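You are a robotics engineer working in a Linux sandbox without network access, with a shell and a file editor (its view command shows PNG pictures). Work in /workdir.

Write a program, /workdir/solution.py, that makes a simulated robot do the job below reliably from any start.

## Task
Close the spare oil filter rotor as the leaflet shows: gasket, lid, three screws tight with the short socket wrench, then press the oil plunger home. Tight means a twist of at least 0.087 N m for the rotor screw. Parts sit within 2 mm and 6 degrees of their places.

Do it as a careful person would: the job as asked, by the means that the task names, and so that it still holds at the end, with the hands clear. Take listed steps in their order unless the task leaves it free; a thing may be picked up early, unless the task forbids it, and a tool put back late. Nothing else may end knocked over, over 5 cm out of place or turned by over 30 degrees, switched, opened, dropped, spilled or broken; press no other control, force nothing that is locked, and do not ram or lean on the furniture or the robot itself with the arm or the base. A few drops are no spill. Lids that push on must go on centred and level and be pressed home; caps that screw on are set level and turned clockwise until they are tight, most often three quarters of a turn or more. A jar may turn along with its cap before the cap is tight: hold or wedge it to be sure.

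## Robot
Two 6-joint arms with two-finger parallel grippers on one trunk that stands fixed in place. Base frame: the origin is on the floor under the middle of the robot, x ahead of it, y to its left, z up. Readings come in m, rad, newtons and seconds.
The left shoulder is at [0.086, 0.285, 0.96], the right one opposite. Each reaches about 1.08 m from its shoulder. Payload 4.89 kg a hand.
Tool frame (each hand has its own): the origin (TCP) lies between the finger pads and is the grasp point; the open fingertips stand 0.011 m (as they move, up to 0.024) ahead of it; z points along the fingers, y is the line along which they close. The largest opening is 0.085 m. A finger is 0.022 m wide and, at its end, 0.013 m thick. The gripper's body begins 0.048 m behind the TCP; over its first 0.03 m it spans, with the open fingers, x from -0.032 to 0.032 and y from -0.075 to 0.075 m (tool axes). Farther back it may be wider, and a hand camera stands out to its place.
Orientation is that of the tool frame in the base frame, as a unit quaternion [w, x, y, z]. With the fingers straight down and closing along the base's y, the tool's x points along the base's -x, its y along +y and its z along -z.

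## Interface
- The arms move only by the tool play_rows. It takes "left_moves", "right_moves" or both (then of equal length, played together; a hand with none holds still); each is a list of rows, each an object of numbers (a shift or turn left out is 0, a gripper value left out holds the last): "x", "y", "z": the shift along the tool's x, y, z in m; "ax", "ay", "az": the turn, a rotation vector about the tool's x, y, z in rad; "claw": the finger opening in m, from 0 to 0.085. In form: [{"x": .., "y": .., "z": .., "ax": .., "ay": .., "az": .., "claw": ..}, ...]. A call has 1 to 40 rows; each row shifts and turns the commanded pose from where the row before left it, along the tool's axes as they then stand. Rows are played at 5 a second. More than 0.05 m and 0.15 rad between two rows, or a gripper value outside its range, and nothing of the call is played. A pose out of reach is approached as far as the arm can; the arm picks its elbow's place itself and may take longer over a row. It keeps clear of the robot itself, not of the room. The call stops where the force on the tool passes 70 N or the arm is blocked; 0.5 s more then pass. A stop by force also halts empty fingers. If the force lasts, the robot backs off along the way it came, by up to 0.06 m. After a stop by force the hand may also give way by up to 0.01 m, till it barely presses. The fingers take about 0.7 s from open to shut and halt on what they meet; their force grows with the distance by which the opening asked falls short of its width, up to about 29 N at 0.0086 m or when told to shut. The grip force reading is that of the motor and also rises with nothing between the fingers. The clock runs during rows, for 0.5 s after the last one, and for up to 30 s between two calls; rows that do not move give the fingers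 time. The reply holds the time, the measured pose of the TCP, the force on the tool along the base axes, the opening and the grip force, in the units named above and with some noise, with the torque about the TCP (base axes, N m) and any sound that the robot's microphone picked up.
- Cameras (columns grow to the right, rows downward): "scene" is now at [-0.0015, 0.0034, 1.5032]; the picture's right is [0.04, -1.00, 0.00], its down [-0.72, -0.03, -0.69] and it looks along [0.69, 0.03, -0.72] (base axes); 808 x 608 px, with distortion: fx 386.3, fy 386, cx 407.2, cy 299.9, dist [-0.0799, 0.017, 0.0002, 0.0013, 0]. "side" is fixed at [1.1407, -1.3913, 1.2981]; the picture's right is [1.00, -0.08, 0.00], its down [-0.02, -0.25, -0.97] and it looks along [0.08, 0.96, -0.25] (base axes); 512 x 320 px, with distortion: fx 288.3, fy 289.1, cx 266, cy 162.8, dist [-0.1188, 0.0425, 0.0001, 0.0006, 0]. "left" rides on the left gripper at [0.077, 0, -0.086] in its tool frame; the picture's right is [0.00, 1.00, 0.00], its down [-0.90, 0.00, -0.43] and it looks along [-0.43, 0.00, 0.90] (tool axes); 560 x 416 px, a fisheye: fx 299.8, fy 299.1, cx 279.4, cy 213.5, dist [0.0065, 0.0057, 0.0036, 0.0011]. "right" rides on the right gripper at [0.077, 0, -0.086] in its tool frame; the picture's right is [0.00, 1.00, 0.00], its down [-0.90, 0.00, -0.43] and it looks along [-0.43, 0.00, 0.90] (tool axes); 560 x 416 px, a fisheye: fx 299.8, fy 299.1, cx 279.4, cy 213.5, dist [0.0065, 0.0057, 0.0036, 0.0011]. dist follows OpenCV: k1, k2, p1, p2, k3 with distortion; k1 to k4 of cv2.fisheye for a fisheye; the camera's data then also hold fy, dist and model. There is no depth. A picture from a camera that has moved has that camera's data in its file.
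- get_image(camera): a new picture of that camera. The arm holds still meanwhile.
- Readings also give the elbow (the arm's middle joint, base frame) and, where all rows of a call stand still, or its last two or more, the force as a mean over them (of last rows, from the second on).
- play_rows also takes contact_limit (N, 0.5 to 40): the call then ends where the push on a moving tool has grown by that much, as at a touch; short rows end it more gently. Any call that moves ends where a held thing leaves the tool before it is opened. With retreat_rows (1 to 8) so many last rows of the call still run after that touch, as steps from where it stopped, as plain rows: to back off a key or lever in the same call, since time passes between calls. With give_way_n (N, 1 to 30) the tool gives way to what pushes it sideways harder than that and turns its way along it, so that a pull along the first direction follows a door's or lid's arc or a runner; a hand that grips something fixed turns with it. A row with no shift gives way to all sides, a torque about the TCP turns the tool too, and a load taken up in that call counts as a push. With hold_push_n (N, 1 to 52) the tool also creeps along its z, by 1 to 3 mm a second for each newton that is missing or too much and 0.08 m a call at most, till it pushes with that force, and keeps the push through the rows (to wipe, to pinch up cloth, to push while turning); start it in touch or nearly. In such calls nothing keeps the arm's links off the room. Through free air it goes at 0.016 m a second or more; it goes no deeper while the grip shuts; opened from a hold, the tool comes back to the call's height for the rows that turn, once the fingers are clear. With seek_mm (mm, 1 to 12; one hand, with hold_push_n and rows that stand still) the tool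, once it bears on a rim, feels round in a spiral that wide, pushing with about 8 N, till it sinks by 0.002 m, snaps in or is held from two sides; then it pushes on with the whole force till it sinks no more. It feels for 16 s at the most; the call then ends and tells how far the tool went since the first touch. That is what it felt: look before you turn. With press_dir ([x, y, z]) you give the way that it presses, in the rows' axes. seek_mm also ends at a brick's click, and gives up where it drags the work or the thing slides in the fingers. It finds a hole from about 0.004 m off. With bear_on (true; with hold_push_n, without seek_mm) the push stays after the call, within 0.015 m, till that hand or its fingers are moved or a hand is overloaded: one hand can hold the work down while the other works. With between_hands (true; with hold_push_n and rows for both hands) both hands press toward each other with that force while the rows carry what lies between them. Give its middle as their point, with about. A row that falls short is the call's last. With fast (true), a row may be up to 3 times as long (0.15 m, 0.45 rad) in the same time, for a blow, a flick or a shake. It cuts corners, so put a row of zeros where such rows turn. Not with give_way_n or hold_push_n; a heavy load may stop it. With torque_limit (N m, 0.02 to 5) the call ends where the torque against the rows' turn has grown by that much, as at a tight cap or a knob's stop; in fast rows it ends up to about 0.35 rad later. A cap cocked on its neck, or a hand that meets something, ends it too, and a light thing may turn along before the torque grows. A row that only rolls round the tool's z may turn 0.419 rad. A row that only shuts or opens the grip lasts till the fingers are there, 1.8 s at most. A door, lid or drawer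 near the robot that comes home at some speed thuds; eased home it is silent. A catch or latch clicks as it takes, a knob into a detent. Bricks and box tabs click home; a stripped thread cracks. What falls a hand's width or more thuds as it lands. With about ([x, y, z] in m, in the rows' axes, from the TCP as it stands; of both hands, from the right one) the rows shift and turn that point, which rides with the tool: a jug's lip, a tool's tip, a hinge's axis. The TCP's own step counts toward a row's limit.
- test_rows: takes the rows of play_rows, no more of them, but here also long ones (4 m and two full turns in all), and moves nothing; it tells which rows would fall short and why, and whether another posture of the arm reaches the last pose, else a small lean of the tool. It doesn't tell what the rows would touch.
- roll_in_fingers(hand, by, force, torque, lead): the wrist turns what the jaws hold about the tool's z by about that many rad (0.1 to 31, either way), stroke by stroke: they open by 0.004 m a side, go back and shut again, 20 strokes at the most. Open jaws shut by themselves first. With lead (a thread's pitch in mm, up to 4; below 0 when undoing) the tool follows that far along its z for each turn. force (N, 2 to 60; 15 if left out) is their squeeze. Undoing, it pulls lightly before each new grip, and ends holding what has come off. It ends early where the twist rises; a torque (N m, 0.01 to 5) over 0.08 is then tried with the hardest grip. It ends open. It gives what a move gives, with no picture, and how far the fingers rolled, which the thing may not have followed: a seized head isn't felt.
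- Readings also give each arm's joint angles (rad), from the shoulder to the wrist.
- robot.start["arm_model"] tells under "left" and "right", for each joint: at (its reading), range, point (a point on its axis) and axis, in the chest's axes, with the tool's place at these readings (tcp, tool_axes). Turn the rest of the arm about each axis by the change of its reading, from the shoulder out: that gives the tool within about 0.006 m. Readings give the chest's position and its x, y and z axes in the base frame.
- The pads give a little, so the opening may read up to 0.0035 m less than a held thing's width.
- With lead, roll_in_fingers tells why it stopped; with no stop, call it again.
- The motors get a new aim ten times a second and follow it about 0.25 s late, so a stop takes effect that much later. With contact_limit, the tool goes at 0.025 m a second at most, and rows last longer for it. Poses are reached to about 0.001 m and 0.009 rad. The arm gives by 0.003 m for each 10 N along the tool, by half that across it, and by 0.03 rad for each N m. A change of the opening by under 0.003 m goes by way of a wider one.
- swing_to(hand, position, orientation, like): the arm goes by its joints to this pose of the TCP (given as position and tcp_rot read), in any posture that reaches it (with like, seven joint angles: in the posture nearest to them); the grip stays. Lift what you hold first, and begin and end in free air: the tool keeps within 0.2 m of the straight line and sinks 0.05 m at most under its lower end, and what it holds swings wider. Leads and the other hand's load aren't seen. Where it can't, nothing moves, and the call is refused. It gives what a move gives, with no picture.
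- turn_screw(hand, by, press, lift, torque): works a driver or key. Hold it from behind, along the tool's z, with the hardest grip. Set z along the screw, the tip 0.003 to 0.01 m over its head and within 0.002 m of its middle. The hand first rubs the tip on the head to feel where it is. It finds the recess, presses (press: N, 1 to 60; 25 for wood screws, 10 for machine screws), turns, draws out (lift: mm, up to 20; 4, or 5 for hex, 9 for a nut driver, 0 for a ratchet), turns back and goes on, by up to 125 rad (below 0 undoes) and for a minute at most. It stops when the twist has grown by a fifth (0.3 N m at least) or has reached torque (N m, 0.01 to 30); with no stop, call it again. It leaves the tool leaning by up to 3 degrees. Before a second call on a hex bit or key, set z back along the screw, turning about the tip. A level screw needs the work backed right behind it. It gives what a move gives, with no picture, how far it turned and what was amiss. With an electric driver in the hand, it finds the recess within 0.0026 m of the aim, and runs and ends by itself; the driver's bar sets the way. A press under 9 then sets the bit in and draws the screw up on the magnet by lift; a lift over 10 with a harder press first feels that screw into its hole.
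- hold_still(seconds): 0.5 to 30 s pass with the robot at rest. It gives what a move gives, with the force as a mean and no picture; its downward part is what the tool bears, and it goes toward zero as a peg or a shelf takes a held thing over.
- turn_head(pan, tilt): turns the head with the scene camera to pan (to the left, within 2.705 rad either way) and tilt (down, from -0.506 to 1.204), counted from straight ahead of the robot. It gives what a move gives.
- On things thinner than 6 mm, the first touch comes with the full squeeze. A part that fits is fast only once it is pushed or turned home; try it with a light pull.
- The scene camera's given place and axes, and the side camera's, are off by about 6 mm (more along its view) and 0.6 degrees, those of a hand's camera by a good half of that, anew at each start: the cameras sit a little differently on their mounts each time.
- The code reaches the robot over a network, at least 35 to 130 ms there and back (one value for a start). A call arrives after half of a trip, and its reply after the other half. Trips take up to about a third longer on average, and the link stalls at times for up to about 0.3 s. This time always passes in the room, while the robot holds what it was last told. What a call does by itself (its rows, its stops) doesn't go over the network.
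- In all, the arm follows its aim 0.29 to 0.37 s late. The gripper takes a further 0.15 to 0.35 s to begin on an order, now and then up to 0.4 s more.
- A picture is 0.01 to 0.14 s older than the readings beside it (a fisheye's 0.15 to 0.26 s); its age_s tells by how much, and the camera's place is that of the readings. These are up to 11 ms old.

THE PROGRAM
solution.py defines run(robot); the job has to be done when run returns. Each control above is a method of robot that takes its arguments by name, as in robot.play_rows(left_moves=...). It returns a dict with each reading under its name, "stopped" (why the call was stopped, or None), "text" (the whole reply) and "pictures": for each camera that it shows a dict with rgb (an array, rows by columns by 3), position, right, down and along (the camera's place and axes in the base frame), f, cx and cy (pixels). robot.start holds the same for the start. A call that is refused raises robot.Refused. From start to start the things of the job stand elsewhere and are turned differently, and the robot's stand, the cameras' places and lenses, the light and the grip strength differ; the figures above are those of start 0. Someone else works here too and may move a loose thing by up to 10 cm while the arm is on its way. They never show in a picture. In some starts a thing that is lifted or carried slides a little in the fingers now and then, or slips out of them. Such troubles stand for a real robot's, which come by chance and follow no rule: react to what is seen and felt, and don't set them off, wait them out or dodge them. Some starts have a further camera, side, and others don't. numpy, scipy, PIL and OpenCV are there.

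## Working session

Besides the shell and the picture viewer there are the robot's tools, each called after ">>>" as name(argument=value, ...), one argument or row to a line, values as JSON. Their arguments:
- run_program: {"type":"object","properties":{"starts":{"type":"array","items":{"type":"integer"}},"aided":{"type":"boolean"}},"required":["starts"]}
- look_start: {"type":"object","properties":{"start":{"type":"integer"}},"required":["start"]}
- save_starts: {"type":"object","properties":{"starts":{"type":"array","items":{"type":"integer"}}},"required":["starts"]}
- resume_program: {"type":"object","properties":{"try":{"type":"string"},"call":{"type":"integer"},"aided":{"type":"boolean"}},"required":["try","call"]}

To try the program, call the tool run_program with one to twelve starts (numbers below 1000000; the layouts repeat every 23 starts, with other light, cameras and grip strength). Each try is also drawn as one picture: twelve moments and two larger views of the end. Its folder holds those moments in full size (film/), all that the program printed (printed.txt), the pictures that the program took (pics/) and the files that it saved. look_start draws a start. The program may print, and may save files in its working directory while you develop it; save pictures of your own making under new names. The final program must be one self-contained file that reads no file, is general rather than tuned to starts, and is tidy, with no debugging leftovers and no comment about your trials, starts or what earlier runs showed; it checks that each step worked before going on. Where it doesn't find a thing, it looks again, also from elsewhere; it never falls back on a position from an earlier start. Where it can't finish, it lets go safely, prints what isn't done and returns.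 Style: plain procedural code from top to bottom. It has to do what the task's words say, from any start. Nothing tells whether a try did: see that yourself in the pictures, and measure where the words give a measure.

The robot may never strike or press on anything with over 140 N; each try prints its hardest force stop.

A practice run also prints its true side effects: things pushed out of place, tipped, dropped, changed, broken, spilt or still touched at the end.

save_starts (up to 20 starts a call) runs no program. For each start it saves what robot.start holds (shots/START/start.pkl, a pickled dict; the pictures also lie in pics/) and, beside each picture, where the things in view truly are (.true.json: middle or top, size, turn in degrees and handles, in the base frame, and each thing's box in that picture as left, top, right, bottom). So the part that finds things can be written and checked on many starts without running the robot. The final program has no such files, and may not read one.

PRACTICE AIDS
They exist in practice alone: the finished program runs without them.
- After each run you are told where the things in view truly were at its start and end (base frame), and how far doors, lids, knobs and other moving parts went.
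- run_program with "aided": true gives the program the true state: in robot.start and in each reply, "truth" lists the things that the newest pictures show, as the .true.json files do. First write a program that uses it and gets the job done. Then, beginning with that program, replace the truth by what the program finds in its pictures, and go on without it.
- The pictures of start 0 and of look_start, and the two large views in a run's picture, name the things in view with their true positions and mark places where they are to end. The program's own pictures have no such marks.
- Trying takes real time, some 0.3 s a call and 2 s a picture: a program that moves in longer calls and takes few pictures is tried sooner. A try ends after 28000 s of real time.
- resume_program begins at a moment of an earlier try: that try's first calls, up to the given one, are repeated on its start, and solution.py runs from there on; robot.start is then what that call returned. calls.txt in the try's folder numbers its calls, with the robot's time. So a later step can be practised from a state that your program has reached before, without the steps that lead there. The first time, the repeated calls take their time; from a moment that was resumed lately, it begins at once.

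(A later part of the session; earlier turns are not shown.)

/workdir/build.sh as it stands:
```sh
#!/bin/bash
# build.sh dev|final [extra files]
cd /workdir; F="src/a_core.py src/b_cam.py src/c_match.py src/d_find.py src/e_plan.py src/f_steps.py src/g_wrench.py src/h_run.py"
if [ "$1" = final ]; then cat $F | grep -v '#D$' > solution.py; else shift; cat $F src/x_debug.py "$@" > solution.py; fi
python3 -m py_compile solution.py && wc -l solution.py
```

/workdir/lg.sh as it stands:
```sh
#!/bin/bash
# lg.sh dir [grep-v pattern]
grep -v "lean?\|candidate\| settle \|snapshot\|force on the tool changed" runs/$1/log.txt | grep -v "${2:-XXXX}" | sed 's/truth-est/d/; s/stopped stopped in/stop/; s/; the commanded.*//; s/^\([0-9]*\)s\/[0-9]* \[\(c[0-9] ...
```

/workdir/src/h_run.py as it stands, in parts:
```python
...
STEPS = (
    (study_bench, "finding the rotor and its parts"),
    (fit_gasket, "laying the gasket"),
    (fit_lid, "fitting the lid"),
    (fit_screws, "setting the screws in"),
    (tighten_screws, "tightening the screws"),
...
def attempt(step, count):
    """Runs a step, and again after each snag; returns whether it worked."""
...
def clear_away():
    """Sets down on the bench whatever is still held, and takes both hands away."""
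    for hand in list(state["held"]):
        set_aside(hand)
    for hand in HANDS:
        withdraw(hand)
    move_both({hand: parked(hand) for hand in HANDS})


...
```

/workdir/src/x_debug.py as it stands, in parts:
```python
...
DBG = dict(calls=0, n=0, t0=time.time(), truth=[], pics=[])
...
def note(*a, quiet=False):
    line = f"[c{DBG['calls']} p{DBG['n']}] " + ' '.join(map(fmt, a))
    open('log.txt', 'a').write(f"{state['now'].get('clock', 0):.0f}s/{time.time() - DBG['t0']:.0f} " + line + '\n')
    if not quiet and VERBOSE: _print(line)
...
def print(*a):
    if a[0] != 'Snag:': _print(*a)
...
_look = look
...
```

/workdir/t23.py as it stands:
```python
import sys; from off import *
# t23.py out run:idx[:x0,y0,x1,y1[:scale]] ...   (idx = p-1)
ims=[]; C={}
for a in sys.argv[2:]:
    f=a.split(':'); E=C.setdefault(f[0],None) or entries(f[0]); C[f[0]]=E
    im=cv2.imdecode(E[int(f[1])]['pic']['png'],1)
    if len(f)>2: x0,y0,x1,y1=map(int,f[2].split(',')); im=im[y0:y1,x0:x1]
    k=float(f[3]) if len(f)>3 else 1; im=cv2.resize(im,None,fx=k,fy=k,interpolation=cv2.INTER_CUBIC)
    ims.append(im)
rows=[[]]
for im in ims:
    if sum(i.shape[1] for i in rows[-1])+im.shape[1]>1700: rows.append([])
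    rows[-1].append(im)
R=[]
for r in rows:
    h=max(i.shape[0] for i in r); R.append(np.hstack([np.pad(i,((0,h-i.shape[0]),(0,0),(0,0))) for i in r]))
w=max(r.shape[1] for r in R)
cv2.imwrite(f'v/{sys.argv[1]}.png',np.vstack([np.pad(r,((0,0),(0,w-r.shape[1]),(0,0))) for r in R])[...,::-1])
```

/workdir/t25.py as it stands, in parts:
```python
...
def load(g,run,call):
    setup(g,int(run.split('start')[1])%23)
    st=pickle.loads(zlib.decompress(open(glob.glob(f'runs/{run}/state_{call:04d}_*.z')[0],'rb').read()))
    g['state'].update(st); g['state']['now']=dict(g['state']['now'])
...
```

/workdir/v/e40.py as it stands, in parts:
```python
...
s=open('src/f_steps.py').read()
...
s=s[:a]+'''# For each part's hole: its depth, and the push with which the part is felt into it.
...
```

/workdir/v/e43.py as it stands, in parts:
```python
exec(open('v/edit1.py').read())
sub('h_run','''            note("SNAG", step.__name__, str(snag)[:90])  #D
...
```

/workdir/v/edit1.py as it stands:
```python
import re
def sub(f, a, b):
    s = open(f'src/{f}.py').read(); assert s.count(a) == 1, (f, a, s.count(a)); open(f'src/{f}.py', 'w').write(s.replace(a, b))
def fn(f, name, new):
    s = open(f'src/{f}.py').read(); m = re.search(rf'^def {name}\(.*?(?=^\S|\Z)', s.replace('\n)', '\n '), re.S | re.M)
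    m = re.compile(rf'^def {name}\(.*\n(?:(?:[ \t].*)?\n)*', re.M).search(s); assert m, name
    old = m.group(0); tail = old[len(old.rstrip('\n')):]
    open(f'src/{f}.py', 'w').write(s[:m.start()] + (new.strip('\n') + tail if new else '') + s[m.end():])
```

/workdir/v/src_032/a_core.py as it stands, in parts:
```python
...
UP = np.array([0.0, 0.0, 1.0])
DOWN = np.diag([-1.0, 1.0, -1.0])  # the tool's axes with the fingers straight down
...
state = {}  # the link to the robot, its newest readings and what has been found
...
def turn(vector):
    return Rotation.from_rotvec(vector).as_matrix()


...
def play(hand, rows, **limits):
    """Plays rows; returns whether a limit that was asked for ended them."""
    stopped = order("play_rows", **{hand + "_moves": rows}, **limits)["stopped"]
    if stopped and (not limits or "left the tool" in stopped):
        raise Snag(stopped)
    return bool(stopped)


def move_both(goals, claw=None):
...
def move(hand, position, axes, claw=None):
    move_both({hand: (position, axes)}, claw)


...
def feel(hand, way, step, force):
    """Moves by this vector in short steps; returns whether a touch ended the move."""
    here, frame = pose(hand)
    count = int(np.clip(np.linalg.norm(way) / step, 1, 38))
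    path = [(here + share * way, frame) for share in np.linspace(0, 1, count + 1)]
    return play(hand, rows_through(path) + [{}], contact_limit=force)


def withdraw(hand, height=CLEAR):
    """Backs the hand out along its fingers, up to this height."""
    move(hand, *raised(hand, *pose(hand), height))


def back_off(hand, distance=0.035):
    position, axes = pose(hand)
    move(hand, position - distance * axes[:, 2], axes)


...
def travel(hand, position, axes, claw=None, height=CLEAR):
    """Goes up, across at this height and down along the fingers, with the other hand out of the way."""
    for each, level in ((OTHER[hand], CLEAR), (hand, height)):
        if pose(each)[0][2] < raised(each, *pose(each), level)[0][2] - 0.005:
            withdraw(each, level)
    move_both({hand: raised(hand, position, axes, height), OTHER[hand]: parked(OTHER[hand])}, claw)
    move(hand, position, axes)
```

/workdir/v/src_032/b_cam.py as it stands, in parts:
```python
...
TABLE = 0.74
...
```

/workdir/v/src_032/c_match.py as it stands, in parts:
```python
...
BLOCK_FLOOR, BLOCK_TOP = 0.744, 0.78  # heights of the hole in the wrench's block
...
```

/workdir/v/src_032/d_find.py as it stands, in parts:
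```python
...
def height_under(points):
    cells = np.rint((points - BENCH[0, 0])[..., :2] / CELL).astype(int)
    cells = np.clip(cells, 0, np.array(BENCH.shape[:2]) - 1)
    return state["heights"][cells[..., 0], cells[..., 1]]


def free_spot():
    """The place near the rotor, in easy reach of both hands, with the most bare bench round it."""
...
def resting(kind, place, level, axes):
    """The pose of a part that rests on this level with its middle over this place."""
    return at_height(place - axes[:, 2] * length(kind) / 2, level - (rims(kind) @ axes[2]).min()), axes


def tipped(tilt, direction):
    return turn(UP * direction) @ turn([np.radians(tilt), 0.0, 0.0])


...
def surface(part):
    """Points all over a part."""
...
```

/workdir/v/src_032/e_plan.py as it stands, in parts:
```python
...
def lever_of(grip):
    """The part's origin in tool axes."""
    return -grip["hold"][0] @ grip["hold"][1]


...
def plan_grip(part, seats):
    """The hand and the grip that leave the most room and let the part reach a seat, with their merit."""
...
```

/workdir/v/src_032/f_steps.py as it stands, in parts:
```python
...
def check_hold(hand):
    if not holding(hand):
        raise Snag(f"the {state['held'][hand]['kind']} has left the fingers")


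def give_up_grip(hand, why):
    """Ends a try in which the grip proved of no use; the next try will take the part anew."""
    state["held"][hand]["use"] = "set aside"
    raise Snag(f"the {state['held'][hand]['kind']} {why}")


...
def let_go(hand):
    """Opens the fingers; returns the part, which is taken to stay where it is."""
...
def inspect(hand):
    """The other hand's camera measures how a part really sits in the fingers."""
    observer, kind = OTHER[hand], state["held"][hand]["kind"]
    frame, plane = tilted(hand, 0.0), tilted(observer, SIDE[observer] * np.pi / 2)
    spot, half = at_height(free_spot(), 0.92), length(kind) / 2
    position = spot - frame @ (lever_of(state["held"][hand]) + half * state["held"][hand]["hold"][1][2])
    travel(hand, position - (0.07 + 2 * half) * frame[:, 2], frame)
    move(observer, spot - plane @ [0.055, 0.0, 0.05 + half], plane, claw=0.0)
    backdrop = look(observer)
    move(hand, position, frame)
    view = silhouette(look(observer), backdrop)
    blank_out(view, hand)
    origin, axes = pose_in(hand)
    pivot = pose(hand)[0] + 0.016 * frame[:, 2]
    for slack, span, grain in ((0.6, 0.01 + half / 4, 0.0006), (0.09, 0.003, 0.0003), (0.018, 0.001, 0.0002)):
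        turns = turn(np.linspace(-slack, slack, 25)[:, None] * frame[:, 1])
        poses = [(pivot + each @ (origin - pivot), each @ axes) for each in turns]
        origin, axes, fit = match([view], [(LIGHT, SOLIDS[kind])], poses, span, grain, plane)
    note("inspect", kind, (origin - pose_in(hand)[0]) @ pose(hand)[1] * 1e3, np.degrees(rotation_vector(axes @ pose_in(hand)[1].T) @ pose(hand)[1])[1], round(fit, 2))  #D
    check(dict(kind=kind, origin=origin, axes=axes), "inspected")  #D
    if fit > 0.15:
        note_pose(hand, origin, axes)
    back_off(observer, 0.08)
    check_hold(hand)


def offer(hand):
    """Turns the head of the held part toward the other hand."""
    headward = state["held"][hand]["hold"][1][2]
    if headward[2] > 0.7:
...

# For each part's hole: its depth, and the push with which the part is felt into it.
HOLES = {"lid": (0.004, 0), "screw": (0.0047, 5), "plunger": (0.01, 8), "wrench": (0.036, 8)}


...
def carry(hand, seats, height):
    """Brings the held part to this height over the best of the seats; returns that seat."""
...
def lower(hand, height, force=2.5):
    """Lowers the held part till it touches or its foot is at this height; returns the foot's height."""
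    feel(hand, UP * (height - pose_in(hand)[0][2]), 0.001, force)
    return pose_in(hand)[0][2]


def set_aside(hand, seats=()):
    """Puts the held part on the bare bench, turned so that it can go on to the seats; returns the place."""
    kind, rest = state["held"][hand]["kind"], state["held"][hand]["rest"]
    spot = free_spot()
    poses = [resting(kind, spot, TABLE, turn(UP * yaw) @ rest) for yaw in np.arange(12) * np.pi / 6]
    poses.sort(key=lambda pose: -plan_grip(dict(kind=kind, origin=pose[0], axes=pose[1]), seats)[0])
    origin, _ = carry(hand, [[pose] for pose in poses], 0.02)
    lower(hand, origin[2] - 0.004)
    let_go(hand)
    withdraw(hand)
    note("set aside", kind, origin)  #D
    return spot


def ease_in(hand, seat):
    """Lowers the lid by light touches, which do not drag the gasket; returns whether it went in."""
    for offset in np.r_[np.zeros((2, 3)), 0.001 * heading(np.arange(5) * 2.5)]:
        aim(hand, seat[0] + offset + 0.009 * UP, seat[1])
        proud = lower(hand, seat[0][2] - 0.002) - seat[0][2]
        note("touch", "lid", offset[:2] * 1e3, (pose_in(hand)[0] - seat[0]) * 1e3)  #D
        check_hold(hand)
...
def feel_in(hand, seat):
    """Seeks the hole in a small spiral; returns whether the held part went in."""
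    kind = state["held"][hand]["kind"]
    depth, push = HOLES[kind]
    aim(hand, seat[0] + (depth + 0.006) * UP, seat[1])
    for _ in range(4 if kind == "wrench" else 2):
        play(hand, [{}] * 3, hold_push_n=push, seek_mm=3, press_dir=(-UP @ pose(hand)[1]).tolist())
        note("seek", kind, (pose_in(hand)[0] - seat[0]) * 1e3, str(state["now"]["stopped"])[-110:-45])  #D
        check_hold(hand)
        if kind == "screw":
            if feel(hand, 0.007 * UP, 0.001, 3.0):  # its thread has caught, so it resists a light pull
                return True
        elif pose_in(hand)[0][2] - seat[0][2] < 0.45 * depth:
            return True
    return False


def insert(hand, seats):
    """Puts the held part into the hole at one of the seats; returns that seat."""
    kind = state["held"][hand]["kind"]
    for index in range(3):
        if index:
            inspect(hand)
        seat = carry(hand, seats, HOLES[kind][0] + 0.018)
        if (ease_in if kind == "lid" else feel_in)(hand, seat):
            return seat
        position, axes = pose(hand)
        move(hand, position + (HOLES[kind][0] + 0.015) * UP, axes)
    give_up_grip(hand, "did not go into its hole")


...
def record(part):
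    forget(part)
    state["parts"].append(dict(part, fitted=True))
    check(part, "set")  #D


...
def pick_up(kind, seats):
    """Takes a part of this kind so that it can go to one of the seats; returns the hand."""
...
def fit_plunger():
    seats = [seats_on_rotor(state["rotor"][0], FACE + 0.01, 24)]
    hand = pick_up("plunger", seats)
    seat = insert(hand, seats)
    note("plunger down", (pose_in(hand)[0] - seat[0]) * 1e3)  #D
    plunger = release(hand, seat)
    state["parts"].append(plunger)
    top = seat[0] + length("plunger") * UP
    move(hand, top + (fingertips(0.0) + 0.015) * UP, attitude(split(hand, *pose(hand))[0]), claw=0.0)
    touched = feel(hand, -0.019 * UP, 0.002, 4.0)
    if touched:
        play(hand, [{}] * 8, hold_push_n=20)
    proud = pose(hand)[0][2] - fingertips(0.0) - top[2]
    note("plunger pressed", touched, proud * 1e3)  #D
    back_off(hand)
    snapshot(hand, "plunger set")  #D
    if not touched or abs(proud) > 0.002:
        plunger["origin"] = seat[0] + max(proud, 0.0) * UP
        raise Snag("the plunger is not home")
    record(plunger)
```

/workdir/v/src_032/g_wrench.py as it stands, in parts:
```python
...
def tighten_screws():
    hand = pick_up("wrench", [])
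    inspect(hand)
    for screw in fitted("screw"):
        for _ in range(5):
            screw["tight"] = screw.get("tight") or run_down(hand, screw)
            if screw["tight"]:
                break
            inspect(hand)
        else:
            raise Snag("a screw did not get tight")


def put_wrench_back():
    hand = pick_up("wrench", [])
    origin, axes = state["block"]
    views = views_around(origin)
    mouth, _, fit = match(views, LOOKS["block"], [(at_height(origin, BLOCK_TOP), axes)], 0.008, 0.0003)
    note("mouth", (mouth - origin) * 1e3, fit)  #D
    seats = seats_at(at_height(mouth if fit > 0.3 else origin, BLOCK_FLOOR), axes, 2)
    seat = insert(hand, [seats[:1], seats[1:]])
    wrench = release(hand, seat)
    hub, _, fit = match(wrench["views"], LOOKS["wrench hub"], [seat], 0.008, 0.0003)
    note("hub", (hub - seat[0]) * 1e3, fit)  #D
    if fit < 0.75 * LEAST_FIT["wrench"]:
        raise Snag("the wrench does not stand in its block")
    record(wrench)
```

View /workdir/runs/032_start56/film/11_486s.png

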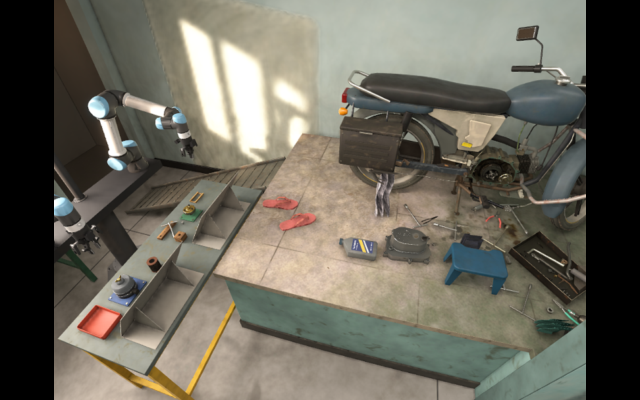

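```bash
cd /workdir; cat > src/x_res.py <<'EOF'


def entries(path):
    out = []
    with open(path, 'rb') as f:
        while True:
            try: out.append(pickle.load(f))
            except EOFError: return out
class Replay:
    def get_image(self, camera):
        v = self.v; p, R = v['pose']; q = Rotation.from_matrix(R).as_quat(); h = v['hand']
        return {'pictures': {h: dict(v['pic'], rgb=cv2.imdecode(v['pic']['png'], 1))}, h + '_position': p, h + '_tcp_rot': [q[3], *q[:3]], h + '_gripper_width': v['opening']}
def restore(robot, folder, call, now=None):
    """State as dumped at this call of an earlier try."""
    import zlib, glob
    global order
    state.update(pickle.loads(zlib.decompress(open(glob.glob(f'/workdir/runs/{folder}/state_{call:04d}_*.z')[0], 'rb').read())))
    E = entries(f'/workdir/runs/{folder}/pics.pkl'); keep, order = order, _order
    state.update(robot=Replay(), now={})
    for p in state['parts']:
        views = []
        for i in p['views']:
            if i < len(E): state['robot'].v = E[i]; views.append(dict(_look(E[i]['hand']), index=i))
        p['views'] = views
    order = keep; DBG['calls'] = now or call; DBG['base'] = 10000
    state.update(robot=robot, now=dict(robot.start)); state['now'].setdefault('chest position', state['chest'])
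def go_on(first, last=None, count=5):
    names = [s.__name__ for s, _ in STEPS]
    for step, words in STEPS[names.index(first):names.index(last) + 1 if last else None]:
        if not attempt(step, count): print('Not done:', words); break
    attempt(clear_away, 3)
def run(robot):
    try: experiment(robot)
    except Quit as q: note('QUIT', str(q)); print('QUIT', q)
    except Exception: note('CRASH', traceback.format_exc()); print(traceback.format_exc()[-400:])
    note('end'); print(sum('SNAG' in l for l in open('log.txt')), 'snags')
EOF
cat > src/x_e4.py <<'EOF'
def experiment(robot):
    restore(robot, '032_start56', 268, 276)
    state['held'] = {}; state['last seen']['wrench'] = np.array([0.738, -0.026, 0.74])
    go_on('put_wrench_back', 'put_wrench_back', 2)
EOF
./build.sh dev src/x_res.py src/x_e4.py
```

```text
1855 solution.py
```

>>> resume_program(
  try="032_start56",
  call=276,
  aided=true,
)

```text
start 56: the program ran to its end; ended at 610 s after 70 calls; force stops 0; side effects: none; picture: runs/033_start56/film.png
truly, at the start (base frame, m): rotor gasket middle [0.675, 0.28, 0.753], turned -65.0 degrees; rotor lid middle [0.716, 0.402, 0.752], turned -34.0 degrees; rotor screw middle [0.702, -0.069, 0.748], turned 112.0 degrees; rotor screw middle [0.809, 0.116, 0.748], turned -30.0 degrees; rotor screw middle [0.773, 0.017, 0.748], turned -67.0 degrees; oil plunger middle [0.733, 0.034, 0.751], turned -7.0 degrees; short socket wrench middle [0.8, -0.08, 0.807], turned 0.0 degrees; clogged air filter middle [0.79, -0.305, 0.775], turned -90.0 degrees; wing nut middle [0.735, -0.47, 0.851], turned -90.0 degrees; air cleaner cover middle [0.735, -0.47, 0.814], turned -90.0 degrees; oil filter leaflet middle [0.976, 0.12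, 0.873], turned -90.0 degrees
truly, at the end (base frame, m): rotor gasket middle [0.735, 0.12, 0.793], turned 150.0 degrees; rotor lid middle [0.735, 0.12, 0.8], turned -90.0 degrees; rotor screw middle [0.721, 0.144, 0.8], turned -119.0 degrees; rotor screw middle [0.763, 0.12, 0.8], turned 1.0 degrees; rotor screw middle [0.721, 0.096, 0.8], turned 1.0 degrees; oil plunger middle [0.733, 0.034, 0.751], turned -7.0 degrees; wing nut middle [0.735, -0.47, 0.851], turned -90.0 degrees; air cleaner cover middle [0.735, -0.47, 0.814], turned -90.0 degrees; clogged air filter middle [0.79, -0.305, 0.775], turned -90.0 degrees; red scrap tray middle [0.735, -0.655, 0.756], turned -90.0 degrees; air cleaner leaflet middle [0.976, -0.47, 0.873], turned -90.0 degrees; short socket wrench middle [0.8, -0.08, 0.807], turned -6.0 degrees
0 snags
```

```bash
cd /workdir; ./lg.sh 033_start56 | cut -c1-150; python3 t23.py out 033_start56:1 033_start56:3 033_start56:5 033_start56:7 033_start56:8 033_start56:11
```

```text
505 c294p6 search wrench [0.7449,0.0055,0.7468] [1.0,0.05,0.0] 0.5174 False
505 c294p6 check wrench found d [0.18,0.29,0.2] tilt 91 yaw -106.0 92.9 [0.808,0.009,0.747]
505 c294p6 plan wrench right pass on room 14.8 tool [-1.0,-0.05,0.0] [0.0,0.0,-1.0]
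512 c297p7 still_there wrench [1.48,-0.2] 0.32
512 c297p7 check wrench before d [0.07,0.34,0.2] tilt 91 yaw -106.0 92.9 [0.808,0.009,0.747]
520 c303p7 shut wrench 8.6 [-1.03,-0.09,-0.31]
532 c310p9 inspect wrench [-1.17,0.0,-1.97] 1.6616 0.46
532 c310p9 check wrench inspected d [-0.99,0.56,-0.79] tilt 91 yaw 92.0 89.8 [0.737,-0.025,0.921]
553 c318p9 shut wrench 8.7 [0.58,0.16,-0.16]
556 c320p9 handed over 0.0087
567 c326p11 inspect wrench [-0.29,-0.0,1.63] 0.2578 0.32
567 c326p11 check wrench inspected d [-0.14,0.98,0.3] tilt 45 yaw 83.0 179.5 [0.739,-0.025,0.918]
586 c336p14 mouth [-0.08,-0.25,36.0] 0.9857
586 c336p14 carry wrench 0.9
601 c340p14 stop row 3 (left hand): it sank and bears again, or is held from two sides
601 c340p14 seek wrench [-0.38,-0.11,-0.88]  3 (left hand): it sank and bears again, or is held from two side
604 c343p15 hub [0.22,0.64,0.0] 0.5475
604 c343p15 check wrench set d [-0.33,1.16,0.0] tilt 0 yaw -6.0 88.8 [0.8,-0.08,0.807]
604 c343p15 done put_wrench_back
610 c346p15 done clear_away
610 c346p15 end
```

View /workdir/v/out.png

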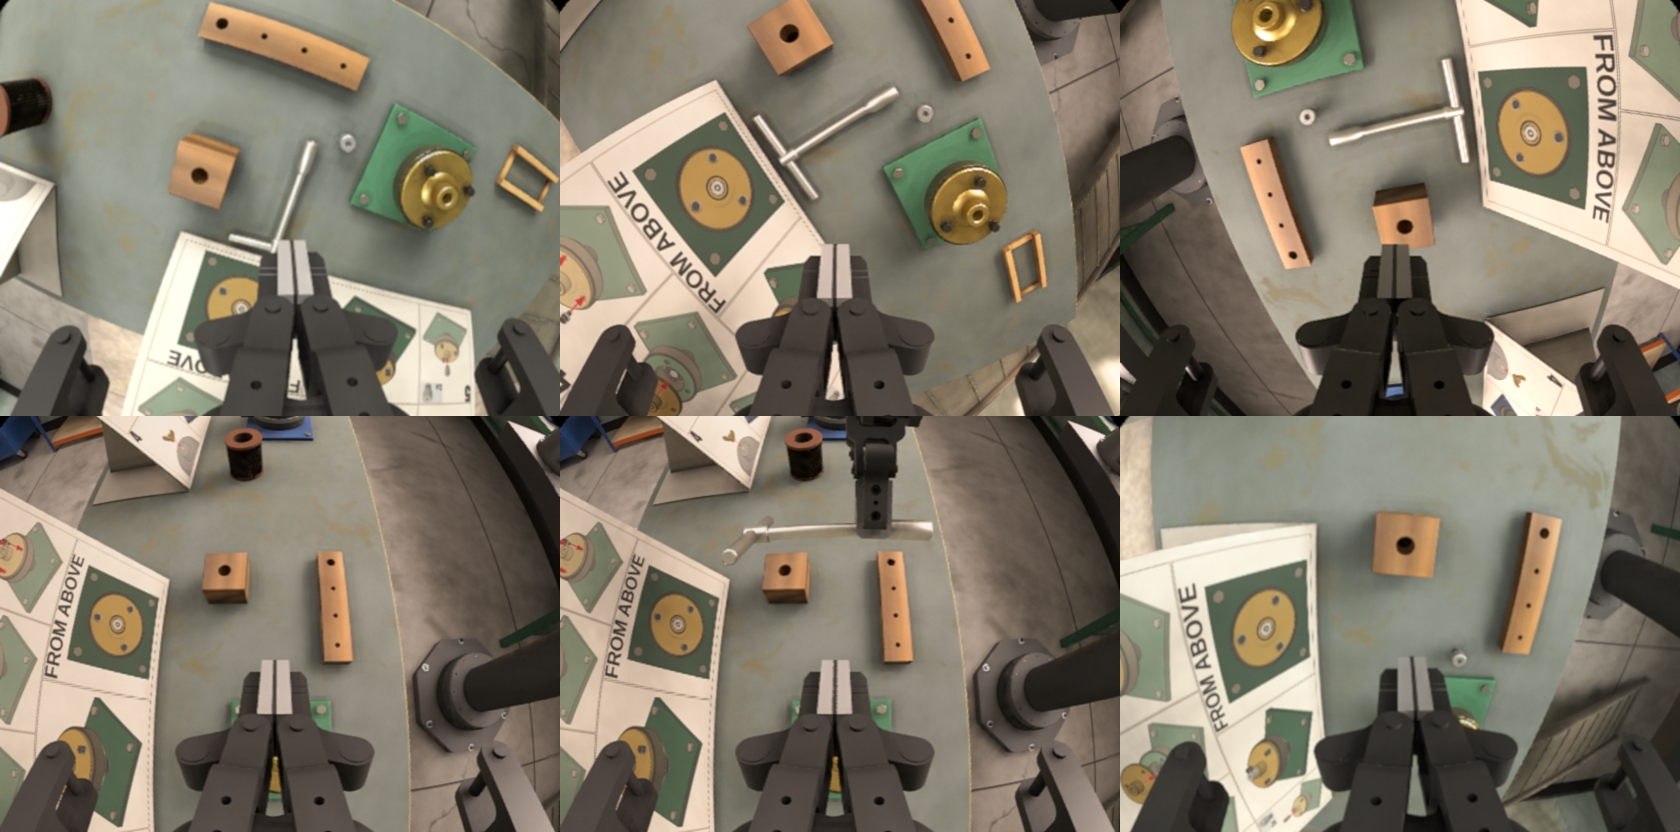

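```bash
cd /workdir; ./lg.sh 032_start69 "torque\|stroke\| set d" | sed -n '/done fit_lid/,/done fit_screws/p' | cut -c1-125 | cut -d' ' -f1- | head -60; ./lg.sh 032_start69 | sed -n '/done put_wrench/,/SNAG/p' | cut -c1-125
```

```text
148 c91p28 done fit_lid
148 c91p28 plan screw left fit room 27.2 tool [-0.97,0.26,0.0] [0.0,0.0,-1.0]
148 c91p28 plan screw left fit room 28.7 tool [-0.87,0.5,0.0] [0.0,0.0,-1.0]
155 c95p29 still_there screw [0.8,0.3] 0.66
155 c95p29 check screw before d [-0.53,-0.65,0.15] tilt 0 yaw -158.0 0.0 [0.613,0.144,0.748]
162 c99p29 shut screw 9.2 [-0.16,-0.32,-0.2]
169 c104p29 shut screw 8.4 [0.5,-0.23,-0.2]
169 c104p29 carry screw 0.864
186 c111p29 stop row 3 (left hand): it sank and bears again, or is held from two sides
186 c111p29 seek screw [0.26,-0.04,-0.9]  3 (left hand): it sank and bears again, or is held from two side
190 c115p30 check screw set d [-0.62,-0.0,0.15] tilt 0 yaw 165.0 -30.0 [0.763,0.07,0.8]
190 c115p30 screw done
190 c115p30 plan screw left fit room 28.7 tool [-0.87,0.5,0.0] [0.0,0.0,-1.0]
196 c119p31 still_there screw [0.36,0.48] 0.67
196 c119p31 check screw before d [-0.52,-0.22,0.15] tilt 0 yaw 7.0 0.0 [0.627,0.026,0.748]
202 c123p31 shut screw 8.9 [-0.06,-0.34,-0.1]
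208 c127p31 shut screw 8.1 [-0.18,0.08,0.2]
208 c127p31 carry screw 0.864
222 c134p31 stop row 3 (left hand): it sank and bears again, or is held from two sides
222 c134p31 seek screw [-0.25,-0.39,-0.5]  3 (left hand): it sank and bears again, or is held from two side
226 c138p32 check screw set d [-0.64,-0.29,0.15] tilt 0 yaw -45.0 -45.0 [0.721,0.094,0.8]
226 c138p32 screw done
274 c171p46 search screw [0.765,-0.1197,0.74] [0.0,0.0,1.0] 0.4591 False
274 c171p46 check screw found d [-1.04,-0.33,0.15] tilt 0 yaw 34.0 0.0 [0.764,-0.12,0.748]
274 c171p46 plan screw right fit room 4.4 tool [-0.88,0.0,-0.48] [0.48,0.0,-0.88]
283 c174p47 still_there screw [2.41,1.96] 0.15
283 c174p47 check screw before d [-1.04,-0.33,0.15] tilt 0 yaw 34.0 0.0 [0.764,-0.12,0.748]
364 c225p67 search screw [0.765,-0.1197,0.74] [0.0,0.0,1.0] 0.4872 False
364 c225p67 check screw found d [-1.04,-0.28,0.15] tilt 0 yaw 34.0 0.0 [0.764,-0.12,0.748]
364 c225p67 plan screw right fit room 4.4 tool [-0.88,0.0,-0.48] [0.48,0.0,-0.88]
374 c228p68 still_there screw [0.2,-0.6] 0.16
374 c228p68 check screw before d [-1.04,-0.28,0.15] tilt 0 yaw 34.0 0.0 [0.764,-0.12,0.748]
381 c232p68 shut screw 8.9 [0.24,0.12,-0.27]
390 c239p68 shut screw 8.6 [1.2,-1.28,-0.42]
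390 c239p68 carry screw 0.864
404 c244p68 stop row 3 (right hand): it sank and bears again, or is held from two sides
404 c244p68 seek screw [-0.38,-0.25,-1.06] 3 (right hand): it sank and bears again, or is held from two side
408 c248p69 check screw set d [-0.6,0.21,0.15] tilt 0 yaw 62.0 30.0 [0.721,0.046,0.8]
408 c248p69 screw done
408 c248p69 done fit_screws
903 c464p76 done put_wrench_back
903 c464p76 plan plunger right fit room 12.4 tool [-0.97,0.0,-0.25] [0.25,0.0,-0.97]
912 c468p77 still_there plunger [0.36,-0.54] 0.61
912 c468p77 check plunger before d [-0.47,-0.17,0.0] tilt 0 yaw -95.0 0.0 [0.747,-0.076,0.751]
918 c472p77 shut plunger 14.6 [-0.35,0.73,-0.29]
918 c472p77 carry plunger 0.864
928 c477p77 stop row 3 (right hand): it sank and bears again, or is held from two sides
928 c477p77 sound ['heard: snap']
928 c477p77 seek plunger [-0.03,0.67,-0.68] 3 (right hand): it sank and bears again, or is held from two side
928 c477p77 plunger down [-0.03,0.67,-0.68]
934 c482p78 plunger pressed False -0.7
936 c484p79 SNAG fit_plunger the plunger is not home
```

```bash
cd /workdir; cat > v/e44.py <<'EOF'
exec(open('v/edit1.py').read())
sub('f_steps','''    travel(hand, position - (0.07 + 2 * half) * frame[:, 2], frame)
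    move(observer, spot - plane @ [0.055, 0.0, 0.05 + half], plane, claw=0.0)
''','''    aside = position - (0.07 + 2 * half) * frame[:, 2]
    travel(hand, aside, DOWN)  # tilted only from here, the part's weight never pulls it sideways off the pads
    move_both({hand: (aside, frame), observer: (spot - plane @ [0.055, 0.0, 0.05 + half], plane)}, claw=0.0)
''')
sub('f_steps','''    back_off(observer, 0.08)
    check_hold(hand)
''','''    back_off(observer, 0.08)
    move(hand, position, DOWN)
    check_hold(hand)
    across, _, ahead = lever_of(state["held"][hand])
    if (kind, state["held"][hand]["use"]) == ("wrench", "fit") and (fit < 0.15 or abs(across) > 0.02 or ahead > 0.1):
        give_up_grip(hand, "has slid too far in the fingers")
''')
fn('f_steps','set_aside','''
def set_aside(hand, seats=()):
    """Puts the held part on the bare bench, turned so that it can go on to the seats; returns the place."""
    kind, rest, spot = state["held"][hand]["kind"], state["held"][hand]["rest"], free_spot()
    prop = np.eye(3)
    if kind == "wrench" and rest[2, 2] > 0.5:  # held from its top, it is let down from halfway to lying
        rest, prop = tipped(90, 0.0), tipped(-45, 0.0)
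    options = []
    for yaw in np.arange(12) * np.pi / 6:
        origin, axes = resting(kind, spot, TABLE, turn(UP * yaw) @ rest)
        part = dict(kind=kind, origin=origin, axes=axes)
        merit = plan_grip(part, seats)[0] - (height_under(surface(part)) > TABLE).mean()
        options.append((merit, [(origin, axes @ prop)]))
    origin, _ = carry(hand, [group for _, group in sorted(options, key=lambda option: -option[0])], 0.02)
    lower(hand, origin[2] - 0.004)
    let_go(hand)
    withdraw(hand)
    note("set aside", kind, origin)  #D
    return spot
''')
sub('f_steps','''# For each part's hole: its depth, and the push with which the part is felt into it.
HOLES = {"lid": (0.004, 0), "screw": (0.0047, 5), "plunger": (0.01, 8), "wrench": (0.036, 8)}
''','''HOLE_DEPTHS = {"lid": 0.004, "screw": 0.0047, "plunger": 0.01, "wrench": BLOCK_TOP - BLOCK_FLOOR}
''')
sub('f_steps','''    depth, push = HOLES[kind]
''','''    depth, push = HOLE_DEPTHS[kind], 5 if kind == "screw" else 8
''')
sub('f_steps','HOLES[kind][0] + 0.018','HOLE_DEPTHS[kind] + 0.018')
sub('f_steps','HOLES[kind][0] + 0.015','HOLE_DEPTHS[kind] + 0.015')
sub('f_steps','''    touched = feel(hand, -0.019 * UP, 0.002, 4.0)
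    if touched:
        play(hand, [{}] * 8, hold_push_n=20)
''','''    feel(hand, -0.016 * UP, 0.002, 4.0)
    play(hand, [{}] * 8, hold_push_n=20)
''')
sub('f_steps','"plunger pressed", touched, proud * 1e3','"plunger pressed", proud * 1e3, np.array(state["now"][hand + "_wrist_force"])')
sub('f_steps','if not touched or abs(proud) > 0.002:','if abs(proud) > 0.002:')
sub('g_wrench','''    hand = pick_up("wrench", [])
    inspect(hand)
''','''    if state["again"] and any(grip["use"] == "fit" for grip in state["held"].values()):
        put_wrench_back()  # for a fresh, straight grip
    hand = pick_up("wrench", [])
    inspect(hand)
''')
sub('g_wrench','''    record(wrench)
''','''    state["parts"].append(wrench)
''')
EOF
python3 v/e44.py
cat > src/x_e4.py <<'EOF'
def experiment(robot):
    restore(robot, '032_start56', 173)
    go_on('tighten_screws')
EOF
./build.sh dev src/x_res.py src/x_e4.py
```

```text
1865 solution.py
```

>>> resume_program(
  try="032_start56",
  call=173,
  aided=true,
)

```text
start 56: the program ran to its end; ended at 852 s after 245 calls; force stops 0; side effects: none; picture: runs/034_start56/film.png
truly, at the start (base frame, m): rotor gasket middle [0.675, 0.28, 0.753], turned -65.0 degrees; rotor lid middle [0.716, 0.402, 0.752], turned -34.0 degrees; rotor screw middle [0.702, -0.069, 0.748], turned 112.0 degrees; rotor screw middle [0.809, 0.116, 0.748], turned -30.0 degrees; rotor screw middle [0.773, 0.017, 0.748], turned -67.0 degrees; oil plunger middle [0.733, 0.034, 0.751], turned -7.0 degrees; short socket wrench middle [0.8, -0.08, 0.807], turned 0.0 degrees; clogged air filter middle [0.79, -0.305, 0.775], turned -90.0 degrees; wing nut middle [0.735, -0.47, 0.851], turned -90.0 degrees; air cleaner cover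 middle [0.735, -0.47, 0.814], turned -90.0 degrees; oil filter leaflet middle [0.976, 0.12, 0.873], turned -90.0 degrees
truly, at the end (base frame, m): rotor gasket middle [0.735, 0.12, 0.793], turned 150.0 degrees; rotor lid middle [0.735, 0.12, 0.8], turned -91.0 degrees; rotor screw middle [0.721, 0.144, 0.796], turned -173.0 degrees; rotor screw middle [0.763, 0.12, 0.796], turned -58.0 degrees; rotor screw middle [0.721, 0.096, 0.796], turned -51.0 degrees; oil plunger middle [0.735, 0.12, 0.813], turned 53.0 degrees; wing nut middle [0.735, -0.47, 0.851], turned -90.0 degrees; air cleaner cover middle [0.735, -0.47, 0.814], turned -90.0 degrees; clogged air filter middle [0.79, -0.305, 0.775], turned -90.0 degrees; red scrap tray middle [0.735, -0.655, 0.756], turned -90.0 degrees; air cleaner leaflet middle [0.976, -0.47, 0.873], turned -90.0 degrees; short socket wrench middle [0.8, -0.08, 0.807], turned 4.0 degrees
0 snags
```

```bash
cd /workdir; ./lg.sh 034_start56 "plan \|stop row" | cut -c1-120 | head -70
```

```text
302 c179p2 inspect wrench [-15.79,-0.04,-11.9] 9.11 0.25
302 c179p2 check wrench inspected d [0.45,-1.21,0.75] tilt 45 yaw -95.0 0.1 [0.764,-0.036,0.93]
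324 c186p2 stroke -1.4 [-0.59,0.64,-2.67] [0.12,0.08,0.01] False
340 c191p2 stroke -2.1 [-0.41,0.62,-8.48] [0.19,0.12,0.04] False
356 c196p2 stroke -4.4 [-0.67,0.83,-8.88] [0.01,0.08,-0.01] False
372 c201p2 stroke -5.1 [-0.57,0.62,-9.77] [0.05,0.05,0.0] False
388 c206p2 stroke -4.4 [-0.59,1.1,-10.38] [0.0,0.03,0.0] False
403 c210p2 stroke -3.5 [-0.55,0.55,-5.98] [0.05,0.02,0.03] False
418 c214p2 stroke -5.2 [-0.07,-0.58,-5.48] [-0.03,0.15,0.02] False
433 c220p2 stop row 29 (right hand): the torque grew by the amount asked
434 c221p2 torque 0.13 0.13 1.538 False
440 c226p2 torque 0.16 0.06 1.681 False
445 c231p2 torque 0.19 0.06 1.815 False
450 c236p2 torque 0.25 0.11 1.958 False
456 c241p2 torque 0.28 0.13 2.094 False
461 c246p2 torque 0.37 0.1 2.238 True
462 c247p2 stroke -4.2 [-0.47,0.65,-11.17] [-0.04,0.07,-0.03] True
487 c256p2 stroke -1.5 [-0.76,-0.13,-2.37] [0.06,0.14,0.05] False
503 c261p2 stroke -2.2 [-0.45,-0.37,-2.87] [-0.04,0.02,0.04] False
518 c265p2 stroke -2.9 [-0.44,0.49,-7.17] [0.19,0.01,-0.03] False
534 c270p2 stroke -4.6 [-0.77,0.69,-9.68] [0.04,0.07,0.01] False
549 c274p2 stroke -4.5 [-0.35,0.64,-10.37] [0.22,0.16,0.02] False
565 c280p2 stroke -4.7 [-0.79,0.46,-6.07] [-0.13,0.25,0.01] False
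581 c285p2 stroke -4.2 [0.38,-0.99,-5.57] [-0.03,0.05,0.01] False
595 c291p2 stop row 23 (right hand): the torque grew by the amount asked
601 c296p2 torque 0.15 0.08 0.637 False
606 c301p2 torque 0.2 0.07 0.78 False
612 c306p2 torque 0.26 0.13 0.915 False
617 c311p2 torque 0.35 0.13 1.056 True
618 c312p2 stroke -4.5 [-0.73,0.76,-11.28] [-0.06,0.08,-0.01] True
639 c319p2 stroke -1.9 [-0.61,0.05,-2.77] [-0.08,0.07,0.03] False
655 c324p2 stroke -2.3 [-0.48,0.44,-3.08] [0.11,0.07,0.01] False
670 c328p2 stroke -3.0 [-0.77,0.26,-3.78] [0.03,-0.03,-0.06] False
685 c332p2 stroke -3.7 [0.19,-1.44,-4.37] [-0.06,0.12,0.0] False
700 c336p2 stroke -4.1 [-0.51,-0.22,-4.67] [-0.07,0.04,0.02] False
716 c341p2 stroke -4.4 [-0.83,0.25,-5.67] [0.06,0.06,-0.04] False
731 c345p2 stroke -4.1 [0.63,-1.26,-5.57] [-0.08,0.02,0.02] False
743 c350p2 stop row 16 (right hand): the torque grew by the amount asked
749 c355p2 torque 0.23 0.04 -0.314 False
754 c360p2 torque 0.21 0.09 -0.178 False
760 c365p2 torque 0.3 0.12 -0.035 False
765 c370p2 torque 0.28 0.11 0.101 True
766 c371p2 stroke -4.8 [-0.91,0.62,-11.17] [-0.05,0.02,-0.02] True
767 c372p2 done tighten_screws
781 c382p5 mouth [-0.08,0.07,36.0] 0.984
781 c382p5 carry wrench 0.912
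799 c389p5 stop row 3 (right hand): it sank and bears again, or is held from two sides
799 c389p5 seek wrench [-1.42,0.74,26.43] 3 (right hand): it sank and bears again, or is held from two side
806 c390p5 stop row 3 (right hand): it sank and bears again, or is held from two sides
806 c390p5 seek wrench [-0.35,0.23,-1.65] 3 (right hand): it sank and bears again, or is held from two side
808 c393p6 hub [1.5,0.75,0.0] 0.347
808 c393p6 done put_wrench_back
817 c397p7 still_there plunger [0.24,-0.18] 0.71
817 c397p7 check plunger before d [-0.29,0.5,0.0] tilt 0 yaw -7.0 0.0 [0.733,0.034,0.751]
824 c402p7 shut plunger 14.7 [0.16,-0.57,0.1]
824 c402p7 carry plunger 0.864
836 c407p7 stop row 3 (left hand): it sank and bears again, or is held from two sides
836 c407p7 sound ['heard: snap']
836 c407p7 seek plunger [-0.28,0.63,-0.8]  3 (left hand): it sank and bears again, or is held from two side
836 c407p7 plunger down [-0.28,0.63,-0.8]
846 c413p8 plunger pressed -0.6 [-5.7,1.9,19.7]
847 c415p9 check plunger set d [-0.78,0.52,-0.0] tilt 0 yaw 53.0 60.0 [0.735,0.12,0.813]
847 c415p9 done fit_plunger
852 c418p9 done clear_away
852 c418p9 end
```

```bash
cd /workdir; ./build.sh dev; rm -rf v/src_035; cp -r src v/src_035
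```

```text
1826 solution.py
```

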